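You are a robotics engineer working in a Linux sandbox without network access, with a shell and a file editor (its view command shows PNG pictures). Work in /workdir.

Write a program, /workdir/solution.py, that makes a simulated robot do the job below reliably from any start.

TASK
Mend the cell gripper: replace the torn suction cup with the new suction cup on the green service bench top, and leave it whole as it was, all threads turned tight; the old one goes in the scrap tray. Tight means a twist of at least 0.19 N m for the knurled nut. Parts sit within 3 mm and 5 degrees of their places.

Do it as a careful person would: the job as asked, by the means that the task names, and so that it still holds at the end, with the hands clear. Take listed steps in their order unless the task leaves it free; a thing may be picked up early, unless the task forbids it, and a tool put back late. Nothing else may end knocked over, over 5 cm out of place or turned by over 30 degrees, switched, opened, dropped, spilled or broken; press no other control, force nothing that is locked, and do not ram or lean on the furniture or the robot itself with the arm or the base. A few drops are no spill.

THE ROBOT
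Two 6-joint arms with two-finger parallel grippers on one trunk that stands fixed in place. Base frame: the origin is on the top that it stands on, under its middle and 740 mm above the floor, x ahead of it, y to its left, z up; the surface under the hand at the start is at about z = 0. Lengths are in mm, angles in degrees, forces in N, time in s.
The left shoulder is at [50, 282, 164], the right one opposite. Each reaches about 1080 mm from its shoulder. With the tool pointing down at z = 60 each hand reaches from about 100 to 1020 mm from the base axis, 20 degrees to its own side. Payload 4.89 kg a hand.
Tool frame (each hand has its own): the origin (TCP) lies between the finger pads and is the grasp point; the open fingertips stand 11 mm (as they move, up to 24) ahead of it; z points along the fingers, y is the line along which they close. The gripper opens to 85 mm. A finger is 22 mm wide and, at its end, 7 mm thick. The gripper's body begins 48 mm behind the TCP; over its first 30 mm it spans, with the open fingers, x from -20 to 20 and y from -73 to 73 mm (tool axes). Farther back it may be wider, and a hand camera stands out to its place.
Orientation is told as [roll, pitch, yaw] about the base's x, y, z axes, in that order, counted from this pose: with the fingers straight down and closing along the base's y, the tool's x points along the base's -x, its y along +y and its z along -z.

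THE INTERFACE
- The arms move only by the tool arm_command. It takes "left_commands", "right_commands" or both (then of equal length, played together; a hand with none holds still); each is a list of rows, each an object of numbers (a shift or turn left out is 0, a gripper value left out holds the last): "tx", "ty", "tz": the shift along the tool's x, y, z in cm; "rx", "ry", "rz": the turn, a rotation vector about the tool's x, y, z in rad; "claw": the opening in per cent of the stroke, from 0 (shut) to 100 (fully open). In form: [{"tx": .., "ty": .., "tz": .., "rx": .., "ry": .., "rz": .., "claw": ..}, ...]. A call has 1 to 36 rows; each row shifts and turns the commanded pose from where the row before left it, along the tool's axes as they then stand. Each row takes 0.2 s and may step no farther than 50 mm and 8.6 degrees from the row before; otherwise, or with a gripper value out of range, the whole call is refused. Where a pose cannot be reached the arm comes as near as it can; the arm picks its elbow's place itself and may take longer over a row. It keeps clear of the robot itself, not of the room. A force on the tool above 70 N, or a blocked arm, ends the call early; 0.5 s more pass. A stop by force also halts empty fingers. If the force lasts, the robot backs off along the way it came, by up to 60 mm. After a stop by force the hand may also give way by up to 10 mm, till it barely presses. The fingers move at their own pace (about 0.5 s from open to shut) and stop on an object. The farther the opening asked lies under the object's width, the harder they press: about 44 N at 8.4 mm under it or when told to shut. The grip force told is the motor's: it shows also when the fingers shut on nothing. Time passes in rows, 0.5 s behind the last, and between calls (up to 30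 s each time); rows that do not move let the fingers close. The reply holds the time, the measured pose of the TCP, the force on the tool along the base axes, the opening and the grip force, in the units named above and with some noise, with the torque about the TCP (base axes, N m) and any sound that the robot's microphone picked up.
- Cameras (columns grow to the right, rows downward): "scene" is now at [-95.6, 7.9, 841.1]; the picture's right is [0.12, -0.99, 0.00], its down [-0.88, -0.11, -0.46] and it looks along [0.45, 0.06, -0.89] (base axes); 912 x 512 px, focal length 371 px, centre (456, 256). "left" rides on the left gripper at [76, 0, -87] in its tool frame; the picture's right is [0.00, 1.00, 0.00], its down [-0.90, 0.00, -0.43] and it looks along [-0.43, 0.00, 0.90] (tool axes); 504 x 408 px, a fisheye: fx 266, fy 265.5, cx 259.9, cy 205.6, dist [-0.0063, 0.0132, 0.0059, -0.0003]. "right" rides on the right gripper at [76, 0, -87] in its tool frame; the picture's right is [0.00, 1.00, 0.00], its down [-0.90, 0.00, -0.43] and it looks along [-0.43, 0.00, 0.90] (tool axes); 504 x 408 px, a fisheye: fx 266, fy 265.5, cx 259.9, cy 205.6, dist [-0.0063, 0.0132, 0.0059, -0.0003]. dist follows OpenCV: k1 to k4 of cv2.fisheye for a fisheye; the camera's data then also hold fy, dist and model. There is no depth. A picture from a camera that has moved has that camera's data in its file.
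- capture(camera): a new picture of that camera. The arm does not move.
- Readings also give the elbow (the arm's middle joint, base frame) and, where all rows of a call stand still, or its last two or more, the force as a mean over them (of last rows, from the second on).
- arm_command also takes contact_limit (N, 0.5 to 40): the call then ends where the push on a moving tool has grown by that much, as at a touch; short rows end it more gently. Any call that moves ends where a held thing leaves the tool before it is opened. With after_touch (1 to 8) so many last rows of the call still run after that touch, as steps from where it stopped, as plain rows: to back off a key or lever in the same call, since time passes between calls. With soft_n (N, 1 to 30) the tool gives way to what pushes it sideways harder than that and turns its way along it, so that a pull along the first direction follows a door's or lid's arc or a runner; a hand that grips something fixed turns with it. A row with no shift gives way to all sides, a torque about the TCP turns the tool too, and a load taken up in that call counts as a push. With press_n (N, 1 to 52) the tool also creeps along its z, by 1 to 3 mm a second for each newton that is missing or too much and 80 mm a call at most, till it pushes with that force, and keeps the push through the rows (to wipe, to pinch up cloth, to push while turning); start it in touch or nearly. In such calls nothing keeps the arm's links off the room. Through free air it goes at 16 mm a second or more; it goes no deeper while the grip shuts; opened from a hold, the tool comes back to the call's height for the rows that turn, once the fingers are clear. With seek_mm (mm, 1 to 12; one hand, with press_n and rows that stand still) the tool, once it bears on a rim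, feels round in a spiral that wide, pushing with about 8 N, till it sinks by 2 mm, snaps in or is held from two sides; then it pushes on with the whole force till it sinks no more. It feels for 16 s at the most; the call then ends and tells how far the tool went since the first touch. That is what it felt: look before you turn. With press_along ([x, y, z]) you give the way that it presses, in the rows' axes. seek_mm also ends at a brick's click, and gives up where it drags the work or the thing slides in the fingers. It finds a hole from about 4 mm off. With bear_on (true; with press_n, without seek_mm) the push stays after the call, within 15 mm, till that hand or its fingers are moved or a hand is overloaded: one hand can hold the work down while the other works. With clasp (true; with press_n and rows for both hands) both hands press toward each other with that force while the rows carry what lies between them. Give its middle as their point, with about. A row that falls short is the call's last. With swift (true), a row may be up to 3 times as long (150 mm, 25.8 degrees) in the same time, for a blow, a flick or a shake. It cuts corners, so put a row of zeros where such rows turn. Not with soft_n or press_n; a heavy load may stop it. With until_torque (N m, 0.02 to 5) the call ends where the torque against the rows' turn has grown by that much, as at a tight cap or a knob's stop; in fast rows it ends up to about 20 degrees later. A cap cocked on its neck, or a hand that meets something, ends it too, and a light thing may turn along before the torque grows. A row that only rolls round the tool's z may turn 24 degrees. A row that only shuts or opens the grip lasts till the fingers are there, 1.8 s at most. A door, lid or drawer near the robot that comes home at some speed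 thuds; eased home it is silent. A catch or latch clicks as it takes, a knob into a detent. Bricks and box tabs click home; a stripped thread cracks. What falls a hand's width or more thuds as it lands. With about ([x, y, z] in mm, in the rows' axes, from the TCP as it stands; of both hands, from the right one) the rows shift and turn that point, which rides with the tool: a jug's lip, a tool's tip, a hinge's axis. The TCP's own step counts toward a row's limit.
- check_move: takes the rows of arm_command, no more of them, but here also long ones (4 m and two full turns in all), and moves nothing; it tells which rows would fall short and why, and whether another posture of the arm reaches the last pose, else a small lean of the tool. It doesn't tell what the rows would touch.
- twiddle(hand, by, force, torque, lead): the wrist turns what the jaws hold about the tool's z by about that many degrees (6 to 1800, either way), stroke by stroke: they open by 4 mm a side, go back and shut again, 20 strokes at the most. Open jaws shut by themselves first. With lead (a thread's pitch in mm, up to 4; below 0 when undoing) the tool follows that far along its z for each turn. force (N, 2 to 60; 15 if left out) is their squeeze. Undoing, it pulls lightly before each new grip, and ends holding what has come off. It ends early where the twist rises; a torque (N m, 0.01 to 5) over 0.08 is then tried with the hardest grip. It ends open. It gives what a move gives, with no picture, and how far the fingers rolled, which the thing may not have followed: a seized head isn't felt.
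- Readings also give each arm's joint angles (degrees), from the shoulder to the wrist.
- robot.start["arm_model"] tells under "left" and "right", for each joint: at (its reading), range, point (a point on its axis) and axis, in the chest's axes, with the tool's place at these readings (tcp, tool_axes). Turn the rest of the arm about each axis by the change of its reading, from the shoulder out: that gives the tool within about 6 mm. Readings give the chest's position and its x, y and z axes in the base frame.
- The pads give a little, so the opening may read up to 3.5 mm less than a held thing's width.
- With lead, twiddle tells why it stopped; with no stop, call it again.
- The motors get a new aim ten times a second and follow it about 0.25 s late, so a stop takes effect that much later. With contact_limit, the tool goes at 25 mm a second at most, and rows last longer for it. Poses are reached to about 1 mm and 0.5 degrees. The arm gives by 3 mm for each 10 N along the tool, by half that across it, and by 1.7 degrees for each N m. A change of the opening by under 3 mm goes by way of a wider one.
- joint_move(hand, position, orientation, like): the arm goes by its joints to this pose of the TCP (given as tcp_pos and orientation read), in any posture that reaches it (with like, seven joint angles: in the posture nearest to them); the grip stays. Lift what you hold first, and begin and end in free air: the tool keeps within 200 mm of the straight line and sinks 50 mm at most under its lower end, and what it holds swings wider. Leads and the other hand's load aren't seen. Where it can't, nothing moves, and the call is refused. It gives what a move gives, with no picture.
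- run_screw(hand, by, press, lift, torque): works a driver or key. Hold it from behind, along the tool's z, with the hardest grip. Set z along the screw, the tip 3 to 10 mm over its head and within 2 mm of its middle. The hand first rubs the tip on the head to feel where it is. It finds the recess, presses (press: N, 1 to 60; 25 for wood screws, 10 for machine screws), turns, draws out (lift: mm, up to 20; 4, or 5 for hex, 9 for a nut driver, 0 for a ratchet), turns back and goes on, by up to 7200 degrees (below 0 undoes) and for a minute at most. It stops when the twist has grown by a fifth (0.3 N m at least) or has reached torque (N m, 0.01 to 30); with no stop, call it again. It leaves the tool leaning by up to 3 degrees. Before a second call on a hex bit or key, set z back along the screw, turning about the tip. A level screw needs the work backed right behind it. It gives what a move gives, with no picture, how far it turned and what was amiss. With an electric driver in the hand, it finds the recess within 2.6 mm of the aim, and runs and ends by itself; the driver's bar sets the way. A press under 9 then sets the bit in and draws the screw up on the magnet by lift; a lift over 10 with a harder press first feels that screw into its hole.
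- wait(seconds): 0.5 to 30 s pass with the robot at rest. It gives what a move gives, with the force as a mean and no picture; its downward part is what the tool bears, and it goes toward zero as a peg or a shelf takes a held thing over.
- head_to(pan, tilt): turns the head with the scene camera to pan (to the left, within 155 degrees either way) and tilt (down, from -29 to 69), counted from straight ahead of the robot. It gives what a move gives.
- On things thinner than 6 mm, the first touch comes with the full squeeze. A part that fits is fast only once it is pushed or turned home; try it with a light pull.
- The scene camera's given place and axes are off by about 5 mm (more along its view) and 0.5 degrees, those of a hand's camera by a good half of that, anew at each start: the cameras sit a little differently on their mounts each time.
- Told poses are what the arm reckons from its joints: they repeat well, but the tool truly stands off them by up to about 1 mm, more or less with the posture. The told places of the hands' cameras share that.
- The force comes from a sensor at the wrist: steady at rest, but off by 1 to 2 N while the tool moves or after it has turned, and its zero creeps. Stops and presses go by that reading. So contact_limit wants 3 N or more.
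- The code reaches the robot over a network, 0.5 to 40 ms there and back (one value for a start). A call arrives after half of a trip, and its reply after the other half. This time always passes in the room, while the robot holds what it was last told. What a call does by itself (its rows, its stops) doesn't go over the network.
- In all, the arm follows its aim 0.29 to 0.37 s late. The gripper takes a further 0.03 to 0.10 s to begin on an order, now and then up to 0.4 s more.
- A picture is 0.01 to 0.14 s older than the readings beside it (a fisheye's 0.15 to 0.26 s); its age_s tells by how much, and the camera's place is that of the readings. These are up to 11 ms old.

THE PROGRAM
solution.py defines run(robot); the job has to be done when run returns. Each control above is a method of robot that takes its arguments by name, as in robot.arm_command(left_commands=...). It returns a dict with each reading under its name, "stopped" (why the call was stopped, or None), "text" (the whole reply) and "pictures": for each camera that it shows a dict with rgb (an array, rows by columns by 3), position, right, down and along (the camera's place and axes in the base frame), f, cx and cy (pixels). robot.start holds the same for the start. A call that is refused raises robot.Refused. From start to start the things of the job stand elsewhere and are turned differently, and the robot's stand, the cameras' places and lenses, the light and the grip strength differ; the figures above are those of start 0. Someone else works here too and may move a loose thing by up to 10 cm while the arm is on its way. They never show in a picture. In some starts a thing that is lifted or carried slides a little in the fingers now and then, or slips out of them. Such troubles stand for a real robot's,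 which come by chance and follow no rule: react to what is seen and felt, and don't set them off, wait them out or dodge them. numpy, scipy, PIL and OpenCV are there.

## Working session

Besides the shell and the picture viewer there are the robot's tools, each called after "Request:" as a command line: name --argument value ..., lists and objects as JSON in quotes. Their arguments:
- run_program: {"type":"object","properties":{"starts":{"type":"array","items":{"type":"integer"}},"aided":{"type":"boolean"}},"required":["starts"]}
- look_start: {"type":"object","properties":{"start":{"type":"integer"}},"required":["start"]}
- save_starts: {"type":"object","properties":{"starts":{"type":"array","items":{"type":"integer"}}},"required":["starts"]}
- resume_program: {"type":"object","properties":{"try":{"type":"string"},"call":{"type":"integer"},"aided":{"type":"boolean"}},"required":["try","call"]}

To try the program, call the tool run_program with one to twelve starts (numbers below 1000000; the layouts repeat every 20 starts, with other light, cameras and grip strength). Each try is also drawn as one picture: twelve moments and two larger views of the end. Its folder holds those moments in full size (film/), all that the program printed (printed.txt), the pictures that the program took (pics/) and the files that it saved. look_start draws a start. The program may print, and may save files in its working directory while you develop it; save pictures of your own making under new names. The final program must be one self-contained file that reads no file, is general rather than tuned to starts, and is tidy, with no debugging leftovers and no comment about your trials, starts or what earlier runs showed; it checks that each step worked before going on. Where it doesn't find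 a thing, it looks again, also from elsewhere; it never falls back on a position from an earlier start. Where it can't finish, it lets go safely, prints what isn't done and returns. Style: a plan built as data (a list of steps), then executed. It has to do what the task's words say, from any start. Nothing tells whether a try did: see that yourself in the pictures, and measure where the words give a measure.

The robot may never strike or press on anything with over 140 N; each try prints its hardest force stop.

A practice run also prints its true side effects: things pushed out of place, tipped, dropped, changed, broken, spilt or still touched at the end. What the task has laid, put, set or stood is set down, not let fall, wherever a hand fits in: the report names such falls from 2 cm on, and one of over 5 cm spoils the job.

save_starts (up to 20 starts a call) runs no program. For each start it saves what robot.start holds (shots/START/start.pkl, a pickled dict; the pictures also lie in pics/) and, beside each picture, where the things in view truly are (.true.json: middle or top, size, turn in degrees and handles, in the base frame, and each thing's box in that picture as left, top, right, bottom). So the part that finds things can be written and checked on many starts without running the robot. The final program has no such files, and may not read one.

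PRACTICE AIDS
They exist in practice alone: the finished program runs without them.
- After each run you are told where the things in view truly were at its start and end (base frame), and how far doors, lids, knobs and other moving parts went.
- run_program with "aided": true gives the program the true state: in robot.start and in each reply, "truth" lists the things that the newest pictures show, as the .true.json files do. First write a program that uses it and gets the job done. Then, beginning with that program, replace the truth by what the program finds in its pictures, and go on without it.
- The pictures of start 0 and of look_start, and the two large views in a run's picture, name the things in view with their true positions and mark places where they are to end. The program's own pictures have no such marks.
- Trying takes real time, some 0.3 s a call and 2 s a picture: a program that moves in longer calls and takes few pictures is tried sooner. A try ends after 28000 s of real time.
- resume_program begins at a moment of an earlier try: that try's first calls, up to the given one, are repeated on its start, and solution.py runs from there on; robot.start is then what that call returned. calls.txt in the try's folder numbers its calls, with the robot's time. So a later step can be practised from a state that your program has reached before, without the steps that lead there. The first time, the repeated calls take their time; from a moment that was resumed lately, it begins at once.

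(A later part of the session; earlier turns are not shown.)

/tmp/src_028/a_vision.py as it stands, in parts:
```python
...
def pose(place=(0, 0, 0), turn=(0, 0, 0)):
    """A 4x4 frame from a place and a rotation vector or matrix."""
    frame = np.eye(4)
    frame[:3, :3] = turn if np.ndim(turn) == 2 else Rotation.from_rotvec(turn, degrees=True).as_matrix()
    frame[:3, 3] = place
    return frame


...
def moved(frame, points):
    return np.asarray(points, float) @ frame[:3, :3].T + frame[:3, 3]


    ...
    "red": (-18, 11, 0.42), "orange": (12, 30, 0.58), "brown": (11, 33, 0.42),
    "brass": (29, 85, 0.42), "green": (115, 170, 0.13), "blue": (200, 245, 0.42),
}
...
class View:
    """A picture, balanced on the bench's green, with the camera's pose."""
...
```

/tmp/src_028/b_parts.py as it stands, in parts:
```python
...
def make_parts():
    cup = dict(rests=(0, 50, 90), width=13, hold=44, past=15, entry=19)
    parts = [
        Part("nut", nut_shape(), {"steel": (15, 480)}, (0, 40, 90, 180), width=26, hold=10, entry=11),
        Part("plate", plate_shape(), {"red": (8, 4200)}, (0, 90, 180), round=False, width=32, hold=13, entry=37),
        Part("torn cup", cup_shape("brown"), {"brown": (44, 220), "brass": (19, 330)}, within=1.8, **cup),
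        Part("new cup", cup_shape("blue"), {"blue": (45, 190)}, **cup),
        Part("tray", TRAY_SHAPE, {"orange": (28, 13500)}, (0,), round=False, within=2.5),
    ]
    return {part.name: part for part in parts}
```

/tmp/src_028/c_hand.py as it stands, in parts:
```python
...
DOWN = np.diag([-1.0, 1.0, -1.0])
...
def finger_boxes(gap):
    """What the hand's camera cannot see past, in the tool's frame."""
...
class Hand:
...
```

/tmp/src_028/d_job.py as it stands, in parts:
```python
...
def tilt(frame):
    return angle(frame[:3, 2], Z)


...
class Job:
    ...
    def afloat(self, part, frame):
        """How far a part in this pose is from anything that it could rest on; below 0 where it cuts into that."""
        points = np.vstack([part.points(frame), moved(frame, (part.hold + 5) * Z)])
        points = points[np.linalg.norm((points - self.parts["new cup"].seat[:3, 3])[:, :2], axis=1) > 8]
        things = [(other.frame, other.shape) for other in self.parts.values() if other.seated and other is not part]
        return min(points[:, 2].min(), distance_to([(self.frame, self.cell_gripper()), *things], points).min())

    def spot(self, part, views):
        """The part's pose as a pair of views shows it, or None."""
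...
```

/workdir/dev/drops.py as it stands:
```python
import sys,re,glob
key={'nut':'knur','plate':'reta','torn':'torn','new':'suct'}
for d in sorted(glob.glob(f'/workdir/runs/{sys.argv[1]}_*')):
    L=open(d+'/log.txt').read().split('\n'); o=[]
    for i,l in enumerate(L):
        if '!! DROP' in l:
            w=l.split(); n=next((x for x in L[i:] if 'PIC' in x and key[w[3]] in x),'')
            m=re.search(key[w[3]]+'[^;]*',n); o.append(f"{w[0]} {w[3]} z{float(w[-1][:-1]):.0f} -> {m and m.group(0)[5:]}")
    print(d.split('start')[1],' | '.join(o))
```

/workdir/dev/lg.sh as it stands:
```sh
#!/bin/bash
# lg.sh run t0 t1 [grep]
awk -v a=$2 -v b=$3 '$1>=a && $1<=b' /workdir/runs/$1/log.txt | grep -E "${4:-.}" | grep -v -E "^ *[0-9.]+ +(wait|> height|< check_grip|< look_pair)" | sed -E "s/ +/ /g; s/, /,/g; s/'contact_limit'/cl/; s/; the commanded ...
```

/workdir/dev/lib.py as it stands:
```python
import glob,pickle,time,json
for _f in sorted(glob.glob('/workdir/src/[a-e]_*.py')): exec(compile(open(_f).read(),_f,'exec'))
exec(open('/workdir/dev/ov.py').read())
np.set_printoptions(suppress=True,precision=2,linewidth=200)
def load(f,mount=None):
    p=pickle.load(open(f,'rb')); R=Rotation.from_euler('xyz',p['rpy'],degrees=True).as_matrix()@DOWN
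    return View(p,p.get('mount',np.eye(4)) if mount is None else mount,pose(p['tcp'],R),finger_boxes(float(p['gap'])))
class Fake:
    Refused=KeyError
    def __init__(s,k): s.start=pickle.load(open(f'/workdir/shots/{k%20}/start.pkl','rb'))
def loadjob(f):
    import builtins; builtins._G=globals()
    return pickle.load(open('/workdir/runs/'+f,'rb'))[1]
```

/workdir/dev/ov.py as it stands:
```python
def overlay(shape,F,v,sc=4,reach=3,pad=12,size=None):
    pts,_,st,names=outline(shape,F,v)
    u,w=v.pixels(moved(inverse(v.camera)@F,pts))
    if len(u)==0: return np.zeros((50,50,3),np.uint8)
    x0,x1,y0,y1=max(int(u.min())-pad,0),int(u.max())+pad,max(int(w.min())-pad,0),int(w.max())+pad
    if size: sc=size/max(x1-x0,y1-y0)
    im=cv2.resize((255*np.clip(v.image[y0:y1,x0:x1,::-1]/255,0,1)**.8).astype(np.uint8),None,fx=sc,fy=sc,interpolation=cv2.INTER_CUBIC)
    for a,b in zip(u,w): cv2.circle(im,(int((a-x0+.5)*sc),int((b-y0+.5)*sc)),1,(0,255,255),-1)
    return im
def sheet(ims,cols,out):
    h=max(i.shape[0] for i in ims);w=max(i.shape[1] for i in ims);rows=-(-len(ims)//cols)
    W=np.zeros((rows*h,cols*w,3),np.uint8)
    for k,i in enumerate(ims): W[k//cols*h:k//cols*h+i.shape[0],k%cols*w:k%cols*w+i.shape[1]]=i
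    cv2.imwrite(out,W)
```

```bash
cd /workdir; python3 dev/drops.py 029 | cut -c1-200; dev/lg.sh 029_start116 190 260 'look_pair|spot|!!|fit' | cut -c1-140 | head -24
```

```text
108 160.0 plate z228 -> [537, 38, 10] t0 y-92.0 | 192.7 torn z160 -> [418, -17, 90] t0 y-87.0 | 278.7 new z99 -> [341, 25, 26] t0 y-40.0
109 168.8 plate z228 -> [600, 92, 10] t0 y-90.0 | 206.1 torn z145 -> [418, -17, 90] t0 y-92.0 | 300.6 new z190 -> [507, 52, 26] t24 y149.0
110 144.1 nut z189 -> [325, 21, 8] t0 y-37.0 | 209.8 torn z145 -> [418, -17, 90] t0 y-91.0 | 294.8 new z190 -> [321, 85, 9] t96 y-98.0
111 163.4 plate z155 -> [418, 21, 98] t0 y-91.0 | 286.1 torn z190 -> [418, -93, 26] t0 y-94.0
112 163.8 plate z228 -> [395, -28, 10] t0 y-92.0 | 208.3 torn z94 -> [280, -195, 30] t0 y-100.0 | 251.5 new z190 -> [357, 26, 26] t0 y129.0 | 481.6 nut z35 -> [268, -28, 147] t0 y-29.0
113 205.3 torn z135 -> [370, -219, 30] t0 y-99.0 | 250.9 new z212 -> [316, 154, 26] t0 y125.0 | 332.1 plate z58 -> [527, -2, 10] t0 y-90.0 | 469.7 nut z190 -> [261, -29, 8] t0 y-57.0
114 155.2 plate z211 -> [319, -30, 98] t0 y-90.0 | 245.4 torn z80 -> [362, -165, 30] t0 y-115.0 | 283.1 new z80 -> [246, 88, 26] t0 y-143.0 | 413.1 nut z190 -> [211, -28, 8] t0 y-77.0
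115 147.7 nut z150 -> [408, -51, 8] t0 y-8.0 | 251.5 torn z112 -> [254, -129, 30] t0 y-106.0 | 295.0 new z190 -> [181, -32, 26] t0 y-24.0
116 136.3 nut z190 -> [287, -77, 8] t0 y-54.0 | 168.0 plate z228 -> [282, 68, 10] t0 y-93.0
117 128.2 nut z171 -> [192, 19, 8] t0 y-83.0 | 228.2 plate z228 -> [437, 65, 10] t180 y-67.0 | 269.8 torn z135 -> [317, -169, 30] t0 y-100.0 | 309.7 new z98 -> [233, 156, 26] t0 y121.0
118 180.7 plate z229 -> [476, -14, 10] t0 y-90.0 | 212.2 torn z140 -> [368, -67, 90] t0 y-92.0 | 305.3 new z190 -> [266, -42, 9] t96 y20.0 | 688.4 nut z151 -> [249, -14, 8] t180 y-2.0
119 208.7 torn z175 -> [364, -28, 54] t151 y-117.0
 196.0 > spot . tray [2]
 196.0 fit 2 (6,6,0,0,0,8) (<[ 416.7 -269.8 -0. ] tilt 0.0 yaw 89.2>,0.98)
 196.0 fit 2 (6,6,0,0,0,8) (<[ 416.7 -269.8 -0. ] tilt 0.0 yaw 89.2>,0.975)
 196.0 fit 2 (3,3,0.2,0,0,3) (<[ 416.6 -269.8 -0. ] tilt 0.0 yaw 89.1>,0.975)
 196.0 < spot <[ 416.6 -269.8 -0. ] tilt 0.0 yaw 89.1>
 196.0 > look_pair . [ 416.6 -269.8 -0. ] 160 .
 196.0 > look_pair . [418. 31.2 0. ] 290 [225 270 315]
 202.4 > spot . tray [2]
 202.4 fit 2 (6,6,0,0,0,8) (<[ 417.6 -271.3 0. ] tilt 0.0 yaw 90.9>,0.966)
 202.4 fit 2 (6,6,0,0,0,8) (<[ 417.6 -271.3 0. ] tilt 0.0 yaw 90.9>,0.966)
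 202.4 fit 2 (3,3,0.2,0,0,3) (<[ 417.6 -271.4 0. ] tilt 0.0 yaw 91.0>,0.971)
 202.4 < spot <[ 417.6 -271.4 0. ] tilt 0.0 yaw 91.0>
 202.4 > look_pair . [ 417.6 -271.4 0. ] 160 .
 202.4 > look_pair . [ 418. -188.8 0. ] 290 [405 450 495]
 210.9 > spot . tray [2]
 210.9 fit 2 (6,6,0,0,0,8) (<[ 418.9 -268.9 0. ] tilt 0.0 yaw 89.9>,0.995)
 210.9 fit 2 (6,6,0,0,0,8) (<[ 418.9 -268.9 0. ] tilt 0.0 yaw 89.9>,0.995)
 210.9 fit 2 (3,3,0.2,0,0,3) (<[ 418.9 -268.9 -0.1] tilt 0.0 yaw 89.9>,0.995)
 210.9 < spot <[ 418.9 -268.9 -0.1] tilt 0.0 yaw 89.9>
 210.9 > look_pair . [ 418.9 -268.9 -0.1] 160 .
 210.9 > look_pair . [348. -78.8 0. ] 160 [315 360 405]
 216.7 > spot . tray [2]
 216.7 fit 2 (6,6,0,0,0,8) (<[ 417.6 -248.5 0. ] tilt 0.0 yaw 90.0>,0.353)
 216.7 fit 2 (6,6,0,0,0,8) (<[ 417.6 -248.5 0. ] tilt 0.0 yaw 90.0>,0.34)
```

```bash
cd /workdir; cat > dev/t_reach.py <<'EOF'
exec(open('/workdir/dev/lib.py').read())
import re
for k in range(20):
    st=Fake(k).start; h=Hand(Fake(k),'left')
    T=json.load(open(glob.glob(f'shots/{k}/pics/*scene.true.json')[0]))
    T=T if isinstance(T,list) else T.get('things',T)
    tr=[o for f in glob.glob(f'shots/{k}/pics/*.true.json') for o in (lambda T:T if isinstance(T,list) else T.get('things',T))(json.load(open(f))) if 'scrap' in o['name']]
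    c=np.array(tr[0].get('centre',tr[0].get('top',[0,0,0]))) if tr else None
    print(k,h.base, h.tool_length.round(), h.wrist_offset.round(), None if c is None else (c, np.linalg.norm((c-h.base)[:2]).round()))
h=Hand(Fake(16),'left'); print(json.dumps(Fake(16).start['arm_model']['left']))
EOF
python3 dev/t_reach.py; grep -h "out of reach" runs/0*/log.txt | grep -v "other arm" | cut -c1-330 | awk 'NR%6==1' | head; grep -n "765\|REACH\|reach" /tmp/src_015/d_job.py | head
```

```text
0 [ 60.3 420.1 163.8] 242.0 134.0 (array([ 379., -137.,    4.]), np.float64(642.0))
1 [ 60.1 420.1 164.1] 242.0 134.0 (array([ 358., -178.,    4.]), np.float64(668.0))
2 [ 59.9 420.  164.1] 242.0 134.0 (array([ 267., -185.,    4.]), np.float64(639.0))
3 [ 60.1 419.8 164. ] 242.0 134.0 (array([ 318., -169.,    4.]), np.float64(643.0))
4 [ 60.  419.9 164.1] 242.0 134.0 (array([ 326., -102.,    4.]), np.float64(586.0))
5 [ 59.8 420.1 163.8] 242.0 134.0 (array([ 317., -115.,    4.]), np.float64(594.0))
6 [ 59.9 420.  164. ] 242.0 134.0 (array([ 308., -126.,    4.]), np.float64(600.0))
7 [ 60.  419.9 164. ] 242.0 134.0 (array([ 268., -169.,    4.]), np.float64(625.0))
8 [ 60.  420.  163.9] 242.0 134.0 (array([ 418., -169.,    4.]), np.float64(689.0))
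9 [ 60.2 419.9 164.1] 242.0 134.0 (array([ 459., -123.,    4.]), np.float64(674.0))
10 [ 60.1 420.1 164. ] 242.0 134.0 (array([ 458., -101.,    4.]), np.float64(656.0))
11 [ 60.1 420.1 164. ] 242.0 134.0 (array([ 418., -169.,    4.]), np.float64(689.0))
12 [ 60.  419.9 163.8] 242.0 134.0 (array([ 268., -219.,    4.]), np.float64(672.0))
13 [ 60.  420.  164.1] 242.0 134.0 (array([ 368., -219.,    4.]), np.float64(709.0))
14 [ 60.1 420.1 164.1] 242.0 134.0 (array([ 361., -165.,    4.]), np.float64(658.0))
15 [ 59.9 419.9 164. ] 242.0 134.0 (array([ 253., -129.,    4.]), np.float64(582.0))
16 [ 59.9 420.2 164. ] 242.0 134.0 (array([ 418., -269.,    4.]), np.float64(777.0))
17 [ 60.1 420.  163.9] 242.0 134.0 (array([ 318., -169.,    4.]), np.float64(643.0))
18 [ 60.  420.1 163.9] 242.0 134.0 (array([ 368., -219.,    4.]), np.float64(709.0))
19 [ 60.1 420.  164. ] 242.0 134.0 (array([ 318., -169.,    4.]), np.float64(643.0))
{"at": [24.15, 15.7, 0.0, 71.13, 86.79, 89.98, 24.14], "range": [[-170.0, 170.0], [-95.0, 112.0], [0.0, 0.0], [2.0, 164.0], [-66.0, 273.0], [-170.0, 170.0], [-175.0, 175.0]], "point": [[60.0, 420.0, 0.0], [3.5, 294.1, 0.0], [3.5, 294.1, 0.0], [162.1, 366.6, 409.2], [519.2, 206.4, 430.9], [467.2, 90.5, 430.9], [558.4, 49.6, 330.8]], "axis": [[0.0, 0.0, -1.0], [0.4092, 0.9125, 0.0], [0.0, 0.0, 0.0], [0.4092, 0.9125, 0.0], [-0.4092, -0.9125, 0.0], [0.9125, -0.4092, -0.0006], [0.0006, 0.0, 1.0]], "slides": [false, false, false, false, false, false, false], "tcp": [558.3, 49.6, 188.8], "tool_axes": [[-1.0, 0.0002, 0.0006], [0.0002, 1.0, 0.0], [-0.0006, 0.0, -1.0]]}
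 517.8        arm_ l 10  [569.7, -283.7, 226.6] [0.3, 0.1, 154.8] [0.0, 0.3, -0.2] [-0.06, -0.01, -0.02] 85.0 0.1 ['left hand out of reach, approached as far as the arm can: row 7 (row 7: joint 3 at its end (1 is at the shoulder); short by 33.0 mm and 1.0 degrees)']
 523.0        arm_ l 4  [572.0, -291.6, 220.9] [0.7, 1.0, 154.4] [-0.4, 0.6, -0.3] [-0.09, -0.06, 0.0] 85.0 0.0 ['left hand out of reach, approached as far as the arm can: row 1 (row 1: joint 3 at its end (1 is at the shoulder); short by 37.0 mm and 1.0 degrees)']
 528.2        arm_ l 4  [573.2, -297.3, 217.5] [1.1, 1.8, 154.0] [0.2, 0.4, -0.5] [-0.08, 0.03, -0.01] 85.0 0.1 ['left hand out of reach, approached as far as the arm can: row 1 (row 1: joint 3 at its end (1 is at the shoulder); short by 36.0 mm and 1.0 degrees)']
 535.1     arm_ l 2  [571.2, -296.8, 238.4] [1.6, 3.0, 154.0] [0.1, 0.2, -0.7] [-0.04, 0.01, -0.02] 85.0 0.0 ['left hand out of reach, approached as far as the arm can: row 1 (row 1: joint 3 at its end (1 is at the shoulder); short by 21.0 mm and 0.0 degrees)']
 542.8     arm_ l 1  [565.6, -289.0, 280.5] [2.5, 4.6, 154.0] [0.0, -0.1, -0.6] [-0.02, 0.0, -0.02] 85.0 0.1 ['left hand out of reach, approached as far as the arm can: row 1 (row 1: joint 3 at its end (1 is at the shoulder); short by 10.0 mm and 0.0 degrees)']
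285:        reach = np.linalg.norm((places - self.hand.base)[:, :2], axis=1)
286:        places, away = (values[(away < 330) & (reach > 360) & (reach < 800)] for values in (places, away))
388:                fits = [fit(shape, pose(place, yaw * Z), [view], (15, 15, 0, 0, 0, 15), reaches=(14, 8, 4, 2))
406:                            reaches=(16, 12, 8, 4, 2), mount_slack=(3, 3, 3, 0.5, 0.5, 0.5))
417:                            reaches=(3, 2, 2), mount_slack=(2, 2, 2, 0.4, 0.4, 0.4))
503:            raise Setback("the torn cup did not reach the tray's floor")
```

```bash
cd /workdir; for r in 115 117 119; do grep -B4 -m1 "!! .*did not get" runs/029_start$r/log.txt | cut -c1-330; echo; done; grep -B8 -m1 "does not lift" runs/029_start117/log.txt | cut -c1-250; dev/lg.sh 029_start111 290 330 'fit 1|PIC' | cut -c1-100
```

```text
 177.9   > locate . plate
 177.9    > look_pair . [267.4  20.7  13. ] 160 .
 178.6       arm_ l 1  [267.5, 20.7, 162.1] [0.0, 0.1, -89.9] [-0.2, -0.4, 0.5] [0.07, -0.03, 0.0] 0.0 29.4 ['stopped in row 1 (left hand): the held thing left the tool; the commanded pose is now the measured one']
 179.5       arm_ l 1  [267.4, 20.8, 161.8] [0.0, 0.1, -89.9] [0.3, -0.1, 0.4] [0.03, 0.02, -0.01] 0.0 28.7 
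 179.5     !! look_pair Setback('the arm did not get to its aim')

 421.6    > locate . plate
 421.6     > look_pair . [480.9 -15.5  13. ] 160 .
 422.7        arm_ l 4  [480.8, -15.5, 85.2] [1.3, 68.2, -89.3] [0.1, 0.3, 1.1] [-0.15, 0.02, 0.0] 0.0 31.1 ['stopped in row 3 (left hand): the held thing left the tool; the commanded pose is now the measured one']
 423.7        arm_ l 2  [480.8, -15.7, 30.3] [0.9, 68.4, -89.5] [0.0, 0.2, -0.1] [-0.03, 0.0, 0.0] 0.0 31.4 
 423.7      !! look_pair Setback('the arm did not get to its aim')

 427.0        arm_ l 3  [415.4, -0.5, 189.6] [0.0, -0.1, 40.2] [-1.5, 0.7, -0.5] [-0.09, -0.2, -0.04] 85.3 0.1 
 428.9        arm_ l 6  [479.0, -196.6, 284.0] [0.2, -0.1, 30.6] [-1.8, 1.2, -0.3] [-0.18, -0.23, -0.03] 85.3 0.1 ['left hand out of reach, approached as far as the arm can: row 6 (row 6: the arm would meet the other arm; short by 15.0 mm and 1.0 degrees)']
 429.8        arm_ l 1  [478.5, -197.5, 284.6] [0.1, -0.1, 30.6] [-1.6, 1.5, 0.0] [-0.22, -0.2, -0.03] 85.3 0.1 ['left hand out of reach, approached as far as the arm can: row 1 (row 1: the arm would meet the other arm; short by 14.0 mm and 1.0 degrees)']
 431.8        arm_ l 6  [416.3, -0.6, 188.4] [-0.3, 0.3, 40.2] [-1.0, 0.6, 0.4] [-0.06, -0.14, -0.02] 85.3 0.0 
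 431.8      !! look_pair Setback('the arm did not get to its aim')

 146.1      arm_ l 4  [317.8, 21.1, 189.5] [-0.1, -0.4, 89.2] [0.1, 1.1, -0.5] [-0.15, 0.02, -0.01] 44.9 0.0 
 146.8      arm_ l 1  [316.6, 21.6, 164.4] [-0.2, 0.1, 89.7] [0.2, 0.7, 0.5] [-0.08, 0.03, 0.0] 44.9 0.1 
 147.9      arm_ l 1 {'contact_limit': 10} [316.7, 21.7, 153.7] [-0.2, 0.1, 89.7] [0.6, 0.0, -0.6] [-0.01, 0.08, -0.01] 44.9 0.0 
 149.9      arm_ l 7 {'contact_limit': 6.0} [317.9, 21.3, 123.1] [0.3, 0.2, 89.7] [-0.2, -0.3, 0.5] [0.05, -0.01, 0.0] 44.9 0.2 
 151.1      arm_ l 3 {'contact_limit': 6.0} [317.1, 21.1, 117.5] [-0.1, -0.4, 89.7] [-0.3, -0.4, -0.1] [0.05, -0.05, -0.01] 44.9 0.1 
 152.7      arm_ l 1  [317.3, 21.0, 117.7] [-0.1, -0.4, 89.7] [-0.1, -0.1, 0.0] [0.02, -0.02, 0.0] 31.9 38.3 
 154.8      arm_ l 12 {'contact_limit': 15} [317.9, 21.2, 139.9] [-0.3, -0.4, 89.7] [-0.1, 0.2, -0.3] [-0.07, -0.05, -0.01] 5.5 39.1 ["stopped in row 8 (left hand): the force on the tool changed by as much as was asked; the commanded pose now lies on
 155.8      arm_ l 1  [316.6, 21.2, 139.7] [0.2, -0.3, 89.7] [0.5, -0.1, -0.2] [0.01, 0.07, -0.01] 17.3 0.0 
 155.8    !! pick Setback('the plate does not lift freely')
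 297.2 PIC v024 suct [316,-42,26] t0 y140.0; reta [577,44,10] t0 y-90.0; knur [288,43,8] t0 y-45.0; 
 299.4 PIC v025 suct [316,-42,26] t0 y140.0; reta [577,44,10] t0 y-90.0; knur [288,43,8] t0 y-45.0; 
 304.0 PIC v026 suct [316,-42,26] t0 y140.0; reta [577,44,10] t0 y-90.0; knur [288,43,8] t0 y-45.0; 
 306.4 PIC v027 suct [316,-42,26] t0 y140.0; reta [577,44,10] t0 y-90.0; knur [288,43,8] t0 y-45.0; 
 314.1 PIC v028 suct [316,-42,26] t0 y140.0; reta [577,44,10] t0 y-90.0; knur [288,43,8] t0 y-45.0; 
 316.3 PIC v029 suct [316,-42,26] t0 y140.0; reta [577,44,10] t0 y-90.0; knur [288,43,8] t0 y-45.0; 
 329.4 PIC v030 suct [316,-42,26] t0 y140.0; reta [577,44,10] t0 y-90.0; knur [288,43,8] t0 y-45.0; 
 329.4 fit 1 (2,2,0,0,0,1) (<[417.4 -92.1 0. ] tilt 0.0 yaw -0.2>,0.438)
```

```bash
cd /workdir; dev/lg.sh 029_start119 208 260 'PIC|look_pair' | cut -c1-60; cat > dev/t_spot.py <<'EOF'
exec(open('/workdir/dev/lib.py').read())
import sys
from PIL import Image
def loadv(run,n,j):
    p=pickle.load(open(f'/workdir/runs/{run}/v{n:03d}.pkl','rb')); R=Rotation.from_euler('xyz',p['rpy'],degrees=True).as_matrix()@DOWN; t=pose(p['tcp'],R)
    return View(p,p['mount'],t,[(t,finger_boxes(float(p['gap']))),*j.hand.screens])
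if __name__=='__main__':
    run,jn,name=sys.argv[1:4]; j=loadjob(f'{run}/job{jn}.pkl'); part=j.parts[name]; part.rests=make_parts()[name].rests; ims=[]
    _f=fit
    def fit(*a,**k):
        r=_f(*a,**k)
        if r[1]>.4: print('   fit',r[0][:3,3],r[0][:3,2],'%.2f'%r[1],'afloat %.1f'%j.afloat(part,r[0]))
        return r
    for n in map(int,sys.argv[4:]):
        vs=[loadv(run,n,j),loadv(run,n+1,j)]; f=j.spot(part,vs); print(n,None if f is None else (moved(f,26*Z),tilt(f)))
        ims.append(np.hstack([v.picture['rgb'] for v in vs]))
    Image.fromarray(np.vstack(ims)).save('/tmp/s.png')
EOF
grep SAVED runs/029_start119/log.txt | sed -n 9,11p
```

```text
 214.4 > look_pair . [ 318. -170.4 -0.1] 160 .
 220.5 PIC v013 suct [260,-42,26] t0 y-4.0; reta [480,21,10]
 222.6 PIC v014 suct [260,-42,26] t0 y-4.0; reta [480,21,10]
 222.6 > look_pair . [316.7 -17.8 44. ] 160 .
 227.2 PIC v015 suct [260,-42,26] t0 y-4.0; reta [480,21,10]
 229.4 PIC v016 suct [260,-42,26] t0 y-4.0; reta [480,21,10]
 229.4 > look_pair . [316.7 -17.8 44. ] 160 .
 237.5 PIC v017 suct [260,-42,26] t0 y-4.0; reta [480,21,10]
 239.7 PIC v018 suct [260,-42,26] t0 y-4.0; reta [480,21,10]
 239.7 > look_pair . [316.7 -17.8 44. ] 160 .
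 246.8 PIC v019 suct [260,-42,26] t0 y-4.0; reta [480,21,10]
 248.9 PIC v020 suct [260,-42,26] t0 y-4.0; reta [480,21,10]
 248.9 > look_pair . [207.1 20.2 0. ] 290 [315 360 405]
 254.4 PIC v021 suct [260,-42,26] t0 y-4.0; reta [480,21,10]
 256.9 PIC v022 suct [260,-42,26] t0 y-4.0; reta [480,21,10]
 256.9 > look_pair . [427.1 20.2 0. ] 290 [135 180 225]
 186.2  SAVED 114 scrap torn cup
 214.4  SAVED 137 scrap torn cup
 323.7  SAVED 234 scrap torn cup
```

```bash
cd /workdir; sed -i 's/rests=(0, 50, 90), width=13/rests=(0, 25, 55, 93, 130, 160), width=13/' src/b_parts.py; time python3 dev/t_spot.py 029_start119 137 'torn cup' 15 17 19
```

```text
   fit [324.39  68.78 101.02] [-0.37 -0.52 -0.77] 0.59 afloat -13.6
   fit [324.32  69.05 101.2 ] [-0.36 -0.54 -0.76] 0.57 afloat -14.2
   fit [322.09  51.82  91.58] [-0.23  0.25 -0.94] 0.41 afloat -15.5
   fit [317.1   49.23  94.21] [-0.09  0.21 -0.97] 0.56 afloat -14.9
15 None
   fit [317.3   52.91  92.33] [ 0.    0.39 -0.92] 0.50 afloat -16.0
   fit [317.55  52.8   92.42] [-0.05  0.39 -0.92] 0.50 afloat -16.2
   fit [316.07 -33.31  94.72] [ 0.08 -0.4  -0.91] 0.52 afloat -12.9
17 None
19 None
real	0m12.404s
user	0m12.548s
sys	0m0.052s
```

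View /tmp/s.png

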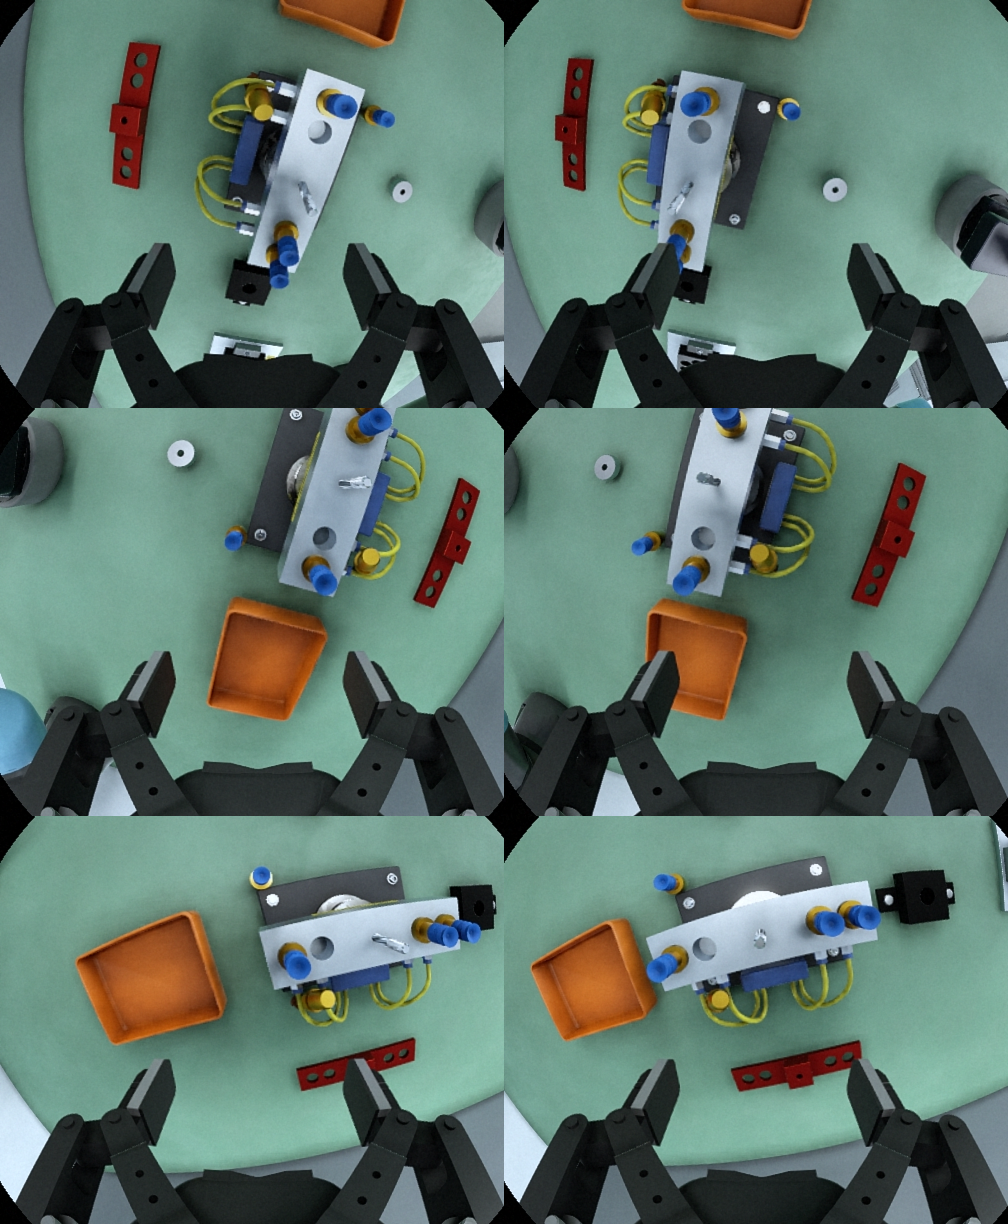

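```bash
cd /workdir; cp -r src /tmp/src_try; sed -i 's/"brass": (29, 85, 0.42), "green"/"gold": (29, 52, 0.55), "brass": (29, 85, 0.42), "green"/' src/a_vision.py; sed -i 's/"brass": (19, 330)/"gold": (15, 330)/' src/b_parts.py; sed -i 's/part.rests=make_parts()\[name\].rests;/part.rests=make_parts()[name].rests; part.patches=make_parts()[name].patches;/' dev/t_spot.py; python3 dev/t_spot.py 029_start119 137 'torn cup' 15 17 19
```

```text
   fit [354.27 -18.28  74.61] [ 0.36 -0.47 -0.8 ] 0.49 afloat 11.7
   fit [354.6  -18.42  76.63] [ 0.32 -0.48 -0.82] 0.50 afloat 12.0
   fit [354.57 -18.45  76.58] [ 0.32 -0.47 -0.82] 0.48 afloat 12.0
   fit [354.65 -18.86  77.49] [ 0.3  -0.38 -0.88] 0.55 afloat 12.0
   fit [354.64 -18.83  77.38] [ 0.3  -0.38 -0.88] 0.53 afloat 12.1
   fit [313.8   53.12  64.93] [0.14 0.21 0.97] 0.43 afloat -17.8
   fit [317.21  49.42  92.01] [ 0.01  0.82 -0.57] 0.48 afloat -15.7
   fit [317.44  49.45  93.56] [ 0.04  0.28 -0.96] 0.52 afloat -15.2
15 None
   fit [357.12 -18.59  73.94] [ 0.23 -0.48 -0.85] 0.46 afloat 14.4
   fit [353.91 -20.08  71.1 ] [ 0.45 -0.52 -0.73] 0.49 afloat 11.7
   fit [354.65 -18.84  78.53] [ 0.29 -0.34 -0.89] 0.52 afloat 12.1
   fit [355.33 -19.03  78.35] [ 0.26 -0.33 -0.91] 0.49 afloat 12.6
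17 None
   fit [355.06 -14.46  82.62] [ 0.16 -0.61 -0.77] 0.51 afloat 11.9
   fit [353.84 -14.09  81.31] [ 0.23 -0.63 -0.74] 0.52 afloat 11.0
   fit [353.62 -26.2   83.41] [ 0.29  0.03 -0.96] 0.49 afloat 11.1
   fit [350.67 -23.48  89.78] [ 0.3  -0.16 -0.94] 0.53 afloat 9.9
19 None
```

```bash
cd /workdir && wc -l src/*.py && cat dev/mk.sh && cat src/a_vision.py
```

```text
  306 src/a_vision.py
  110 src/b_parts.py
  237 src/c_hand.py
  715 src/d_job.py
 1368 total
#!/bin/bash
# mk.sh final | mk.sh [extra dev files]
cd /workdir; cat src/[a-e]_*.py > solution.py
if [ "$1" != final ]; then cat dev/hook.py "$@" >> solution.py; fi
python3 -m py_compile solution.py && wc -l solution.py
"""Mends the cell gripper: swaps its torn suction cup for the new one and turns the nut tight again."""

import itertools
from dataclasses import dataclass

import cv2
import numpy as np
from scipy import ndimage
from scipy.optimize import least_squares
from scipy.spatial.transform import Rotation

# ---------------------------------------------------------------- geometry (mm, degrees)

X, Y, Z = np.eye(3)


def pose(place=(0, 0, 0), turn=(0, 0, 0)):
    """A 4x4 frame from a place and a rotation vector or matrix."""
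    frame = np.eye(4)
    frame[:3, :3] = turn if np.ndim(turn) == 2 else Rotation.from_rotvec(turn, degrees=True).as_matrix()
    frame[:3, 3] = place
    return frame


def inverse(frame):
    return pose(-frame[:3, :3].T @ frame[:3, 3], frame[:3, :3].T)


def moved(frame, points):
    return np.asarray(points, float) @ frame[:3, :3].T + frame[:3, 3]


def raised(frame, height):
    return pose(height * Z) @ frame


def unit(vectors):
    return vectors / (np.linalg.norm(vectors, axis=-1, keepdims=True) + 1e-12)


def angle(a, b):
    return float(np.degrees(np.arccos(np.clip(unit(a) @ unit(b), -1, 1))))


def heading(vector):
    return float(np.degrees(np.arctan2(vector[1], vector[0])))


def bearing(degrees):
    return np.array([np.cos(np.radians(degrees)), np.sin(np.radians(degrees)), 0.0])


class Box:
    """A coloured box in its part's frame."""

    def __init__(self, colour, xs, ys, zs):
        self.colour = colour
        self.low, self.high = np.array([xs, ys, zs], float).T

    def hit(self, eye, rays):
        """How far each ray runs before it meets the solid."""
        rays = np.where(np.abs(rays) < 1e-9, 1e-9, rays)
        a, b = (self.low - eye) / rays, (self.high - eye) / rays
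        enter, leave = np.minimum(a, b).max(-1), np.maximum(a, b).min(-1)
        return np.where((enter < leave) & (enter > 0), enter, np.inf)

    def distance(self, points):
        beyond = np.maximum(self.low - points, points - self.high)
        return np.linalg.norm(np.maximum(beyond, 0), axis=-1) + np.minimum(beyond.max(-1), 0)

    def edges(self, eye):
        """Points on the solid's edges, and the way the edges run there."""
        points, tangents = [], []
        for axis in range(3):
            i, j = (axis + 1) % 3, (axis + 2) % 3
            count = int(np.clip((self.high - self.low)[axis] / 2.5, 1, 24))
            along = np.linspace(self.low[axis], self.high[axis], count + 2)[1:-1]
            for a in (self.low, self.high):
                for b in (self.low, self.high):
                    line = np.empty((count, 3))
                    line[:, axis], line[:, i], line[:, j] = along, a[i], b[j]
                    points.append(line)
                    tangents.append(np.tile(np.eye(3)[axis], (count, 1)))
        return np.vstack(points), np.vstack(tangents)


class Rod:
    """A coloured cylinder along its part's z."""

    def __init__(self, colour, radius, zs, x=0.0):
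        self.colour, self.radius, self.zs, self.centre = colour, radius, np.array(zs, float), x * X

    def hit(self, eye, rays):
        eye = eye - self.centre
        rays = np.where(np.abs(rays) < 1e-9, 1e-9, rays)
        a, b = (rays[:, :2] ** 2).sum(1), rays[:, :2] @ eye[:2]
        root = np.sqrt(np.maximum(b * b - a * (eye[:2] @ eye[:2] - self.radius ** 2), 0))
        caps = (self.zs[:, None] - eye[2]) / rays[:, 2]
        enter, leave = np.maximum((-b - root) / a, caps.min(0)), np.minimum((-b + root) / a, caps.max(0))
        return np.where((enter < leave) & (enter > 0), enter, np.inf)

    def distance(self, points):
        side = np.linalg.norm((points - self.centre)[..., :2], axis=-1) - self.radius
        end = np.maximum(self.zs[0] - points[..., 2], points[..., 2] - self.zs[1])
        return np.hypot(np.maximum(side, 0), np.maximum(end, 0)) + np.minimum(np.maximum(side, end), 0)

    def edges(self, eye):
        spokes = np.array([bearing(a) for a in range(5, 360, 10)])
        points = [self.centre + self.radius * spokes + z * Z for z in self.zs]
        tangents = [np.cross(Z, spokes)] * 2
        toward = eye - self.centre
        reach = np.linalg.norm(toward[:2])
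        if reach > 2 * self.radius:
            heights = np.linspace(*self.zs, int(np.ptp(self.zs) / 2.5) + 2)[1:-1, None]
            for side in (-1, 1):
                spoke = bearing(heading(toward) + side * np.degrees(np.arccos(self.radius / reach)))
                points.append(self.centre + self.radius * spoke + heights * Z)
                tangents.append(np.tile(Z, (len(heights), 1)))
        return np.vstack(points), np.vstack(tangents)


# ---------------------------------------------------------------- pictures

GAMMA = 1.75
BENCH_COLOUR = np.array([125, 165, 140], np.float32)
HUES = {  # hue from, hue to, least saturation
    "red": (-18, 11, 0.42), "orange": (12, 30, 0.58), "brown": (11, 33, 0.42),
    "gold": (29, 52, 0.55), "brass": (29, 85, 0.42), "green": (115, 170, 0.13), "blue": (200, 245, 0.42),
}


def likeness(colours, name):
    """How well white-balanced colours match a named one, from 0 to 1."""
    r, g, b = np.moveaxis(colours, -1, 0)
    top = np.maximum(np.maximum(r, g), b)
    saturation = (top - np.minimum(np.minimum(r, g), b)) / (top + 8)

    def over(value, limit, width):
        return np.clip((value - limit) / width + 0.5, 0, 1)

    if name == "steel":
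        return over(0.14, saturation, 0.1) * over(0.1, (2 * g - r - b) / (2 * top + 8), 0.1) * over(top, 70, 30)
    first, last, least = HUES[name]
    hue = (np.degrees(np.arctan2(3 ** 0.5 * (g - b), 2 * r - g - b)) + 60) % 360 - 60
    return over(hue, first, 6) * over(last, hue, 6) * over(saturation, least, least / 2) * over(top, 20, 12)


class View:
    """A picture, balanced on the bench's green, with the camera's pose."""

    def __init__(self, picture, mount=np.eye(4), tool=None, screens=()):
        image = picture["rgb"].astype(np.float32)
        r, g, b = np.moveaxis(image, -1, 0)
        bench = (g > 50) & (2 * g > 1.12 * (r + b)) & (g > 0.9 * b) & (g > r) & (g < 1.7 * b)
        self.image = image * BENCH_COLOUR / np.median(image[bench], axis=0) if bench.mean() > 0.02 else image
        self.picture, self.tool, self.screens = picture, tool, screens
        self.middle = np.array([picture["cx"], picture["cy"]])
        self.focal = np.array([picture["f"], picture.get("fy", picture["f"])])
        axes = np.array([picture["right"], picture["down"], picture["along"]], float).T
        self.told = pose(picture["position"], Rotation.from_matrix(axes).as_matrix())
        self.camera = self.told @ mount

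    def spread(self, theta):
        """How many focal lengths from the picture's centre a ray at this angle lands."""
        if "dist" not in self.picture:
            return np.tan(np.minimum(theta, 1.5))
        return theta * (1 + sum(k * theta ** (2 * n + 2) for n, k in enumerate(self.picture["dist"])))

    def pixels(self, rays):
        """Columns and rows of points given in the camera's frame."""
        off_axis = np.hypot(rays[..., 0], rays[..., 1])[..., None] + 1e-9
        spread = self.spread(np.arctan2(off_axis, rays[..., 2:]))
        return np.moveaxis(self.middle + self.focal * spread * rays[..., :2] / off_axis, -1, 0)

    def ray(self, pixel):
        offset = (pixel - self.middle) / self.focal
        thetas = np.linspace(0, 1.4, 200)
        theta = np.interp(np.linalg.norm(offset), self.spread(thetas), thetas)
        return self.camera[:3, :3] @ np.append(unit(offset) * np.sin(theta), np.cos(theta))

    def blobs(self, colour):
        """The ray to each patch of a colour, and the solid angle that the patch fills."""
        mask = likeness(cv2.GaussianBlur(self.image, (0, 0), 0.7), colour) > 0.5
        mask = cv2.morphologyEx(mask.astype(np.uint8), cv2.MORPH_OPEN, np.ones((3, 3), np.uint8))
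        _, _, stats, centres = cv2.connectedComponentsWithStats(mask)
        return [(self.ray(centre), area / self.focal.prod())
                for centre, area in zip(centres[1:], stats[1:, cv2.CC_STAT_AREA]) if area >= 20]

    def sample(self, rays):
        columns, rows = self.pixels(rays)
        return np.stack([ndimage.map_coordinates(self.image[..., k], [rows, columns], order=1)
                         for k in range(3)], axis=-1)

    def colours(self, points):
        return self.sample(moved(inverse(self.camera), points))

    def sees(self, points):
        """Which points lie inside the picture and behind none of the screens, the (frame, solids) known to be there."""
        rays = moved(inverse(self.camera), points)
        columns, rows = self.pixels(rays)
        height, width = self.image.shape[:2]
        seen = (columns > 6) & (columns < width - 7) & (rows > 6) & (rows < height - 7) & (unit(rays)[..., 2] > 0.5)
        for frame, solids in self.screens:
            eye = moved(inverse(frame), self.camera[:3, 3])
            rays = moved(inverse(frame), points) - eye
            for solid in solids:
                seen &= solid.hit(eye, rays) > 1
        return seen


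def first_hit(shape, eye, rays):
    """The colour and distance of the nearest solid along each ray."""
    depths = np.array([solid.hit(eye, rays) for solid in shape])
    names = np.array([solid.colour for solid in shape])[depths.argmin(0)]
    return np.where(np.isfinite(depths.min(0)), names, "air"), depths.min(0)


def outline(shape, frame, view):
    """Visible points on the colour borders of a shape, with tangents, outward steps of one pixel and colours."""
    eye = moved(inverse(frame), view.camera[:3, 3])
    solids = [solid for solid in shape if solid.colour != "plain"]
    edges = [solid.edges(eye) for solid in solids]
    points, tangents = (np.vstack(column) for column in zip(*edges))
    names = np.repeat([solid.colour for solid in solids], [len(edge[0]) for edge in edges])
    rays = points - eye
    steps = unit(np.cross(tangents, rays)) * np.linalg.norm(rays, axis=1, keepdims=True) / view.picture["f"]
    (ahead, depth_ahead), (behind, depth_behind) = (first_hit(shape, eye, rays + s * steps) for s in (0.3, -0.3))
    steps[ahead == names] *= -1
    keep = ((ahead == names) != (behind == names)) & (np.minimum(depth_ahead, depth_behind) > 0.97)
    keep &= first_hit(shape, eye, rays - 2.0 * steps)[0] == names
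    keep &= first_hit(shape, eye, rays + 2.0 * steps)[0] != names
    keep &= view.sees(moved(frame, points + 2 * steps)) & view.sees(moved(frame, points - 2 * steps))
    return points[keep], tangents[keep], steps[keep], names[keep]


def match(shape, frame, view, reach):
    """Looks up to reach pixels across the outline for the real border.

    Gives the matched model points, the planes through the camera that their borders lie in,
    and the number of points looked at.
    """
    points, tangents, steps, names = outline(shape, frame, view)
    into_camera = inverse(view.camera) @ frame
    offsets = np.arange(-reach - 3, reach + 3.1, 0.5)
    strips = view.sample(moved(into_camera, points[:, None] + offsets[:, None] * steps[:, None]))
    inside = np.zeros(strips.shape[:2])
    for name in set(names):
        inside[names == name] = likeness(strips[names == name], name)
    drop = ndimage.correlate1d(inside, np.array([1, 1, 1, 1, 1, 0, -1, -1, -1, -1, -1]) / 5, axis=1)[:, 6:-6]
    best = (drop * (1 - 0.3 * (offsets[6:-6] / reach) ** 2)).argmax(1)
    rows = np.arange(len(points))
    found = drop[rows, best] > 0.45
    shift = offsets[best + 6]
    window = np.linspace(-2.5, 2.5, 11)
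    for _ in range(2):
        across = points[:, None] + (shift[:, None] + window)[..., None] * steps[:, None]
        strips = view.sample(moved(into_camera, across)) ** GAMMA
        inner, outer = strips[:, :2].mean(1), strips[:, -2:].mean(1)
        contrast = inner - outer
        share = np.einsum("nkc,nc->nk", strips - outer[:, None], contrast) / ((contrast ** 2).sum(1)[:, None] + 1e-6)
        shift = shift + (np.clip(share, -0.2, 1.2).mean(1) - 0.5) * 5.5
    borders = moved(into_camera, points + shift[:, None] * steps)
    planes = unit(np.cross(tangents @ into_camera[:3, :3].T, borders))
    planes *= np.sign((planes * (steps @ into_camera[:3, :3].T)).sum(1))[:, None]
    return points[found], planes[found], len(points)


def misses(matches, frame, views, cameras):
    """By how many pixels each matched model point misses its border."""
    return np.concatenate([(unit(moved(inverse(camera) @ frame, points)) * planes).sum(1) * view.picture["f"]
                           for (points, planes, _), view, camera in zip(matches, views, cameras)])


def fit(shape, guess, views, slack, axes=np.eye(3), reaches=(8, 4, 2, 2), within=1.0, mount_slack=None):
    """Fits a shape's outline to the views.

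    slack holds how far the guess may be off along and about the three axes. With mount_slack the
    camera's seat on the hand is fitted too. Gives the pose, and the share of the outline that
    agrees to within so many pixels.
    """
    slack = np.concatenate([slack, mount_slack or np.zeros(6)])
    free = slack > 0
    pivot = pose(guess[:3, 3], axes)
    seats = [view.camera for view in views]

    def state(values):
        change = np.zeros(12)
        change[free] = values * slack[free]
        seat = pose(change[6:9], change[9:])
        return pivot @ pose(change[:3], change[3:6]) @ inverse(pivot) @ guess, [camera @ seat for camera in seats]

    def residuals(values):
        frame, cameras = state(values)
        miss = misses(matches, frame, views, cameras)
        return np.concatenate([np.sign(miss) * scale * np.sqrt(np.log1p((miss / scale) ** 2)), values])

    values, frame = np.zeros(free.sum()), guess
    for reach in reaches:
        matches = [match(shape, frame, view, reach) for view in views]
        scale = reach / 4
        values = least_squares(residuals, values, max_nfev=12).x
        frame, cameras = state(values)
        for view, camera in zip(views, cameras):
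            view.camera = camera
    agree = (np.abs(misses(matches, frame, views, cameras)) < within).sum()
    return frame, agree / sum(max(count, 12 * min(len(views), 2)) for _, _, count in matches)
```

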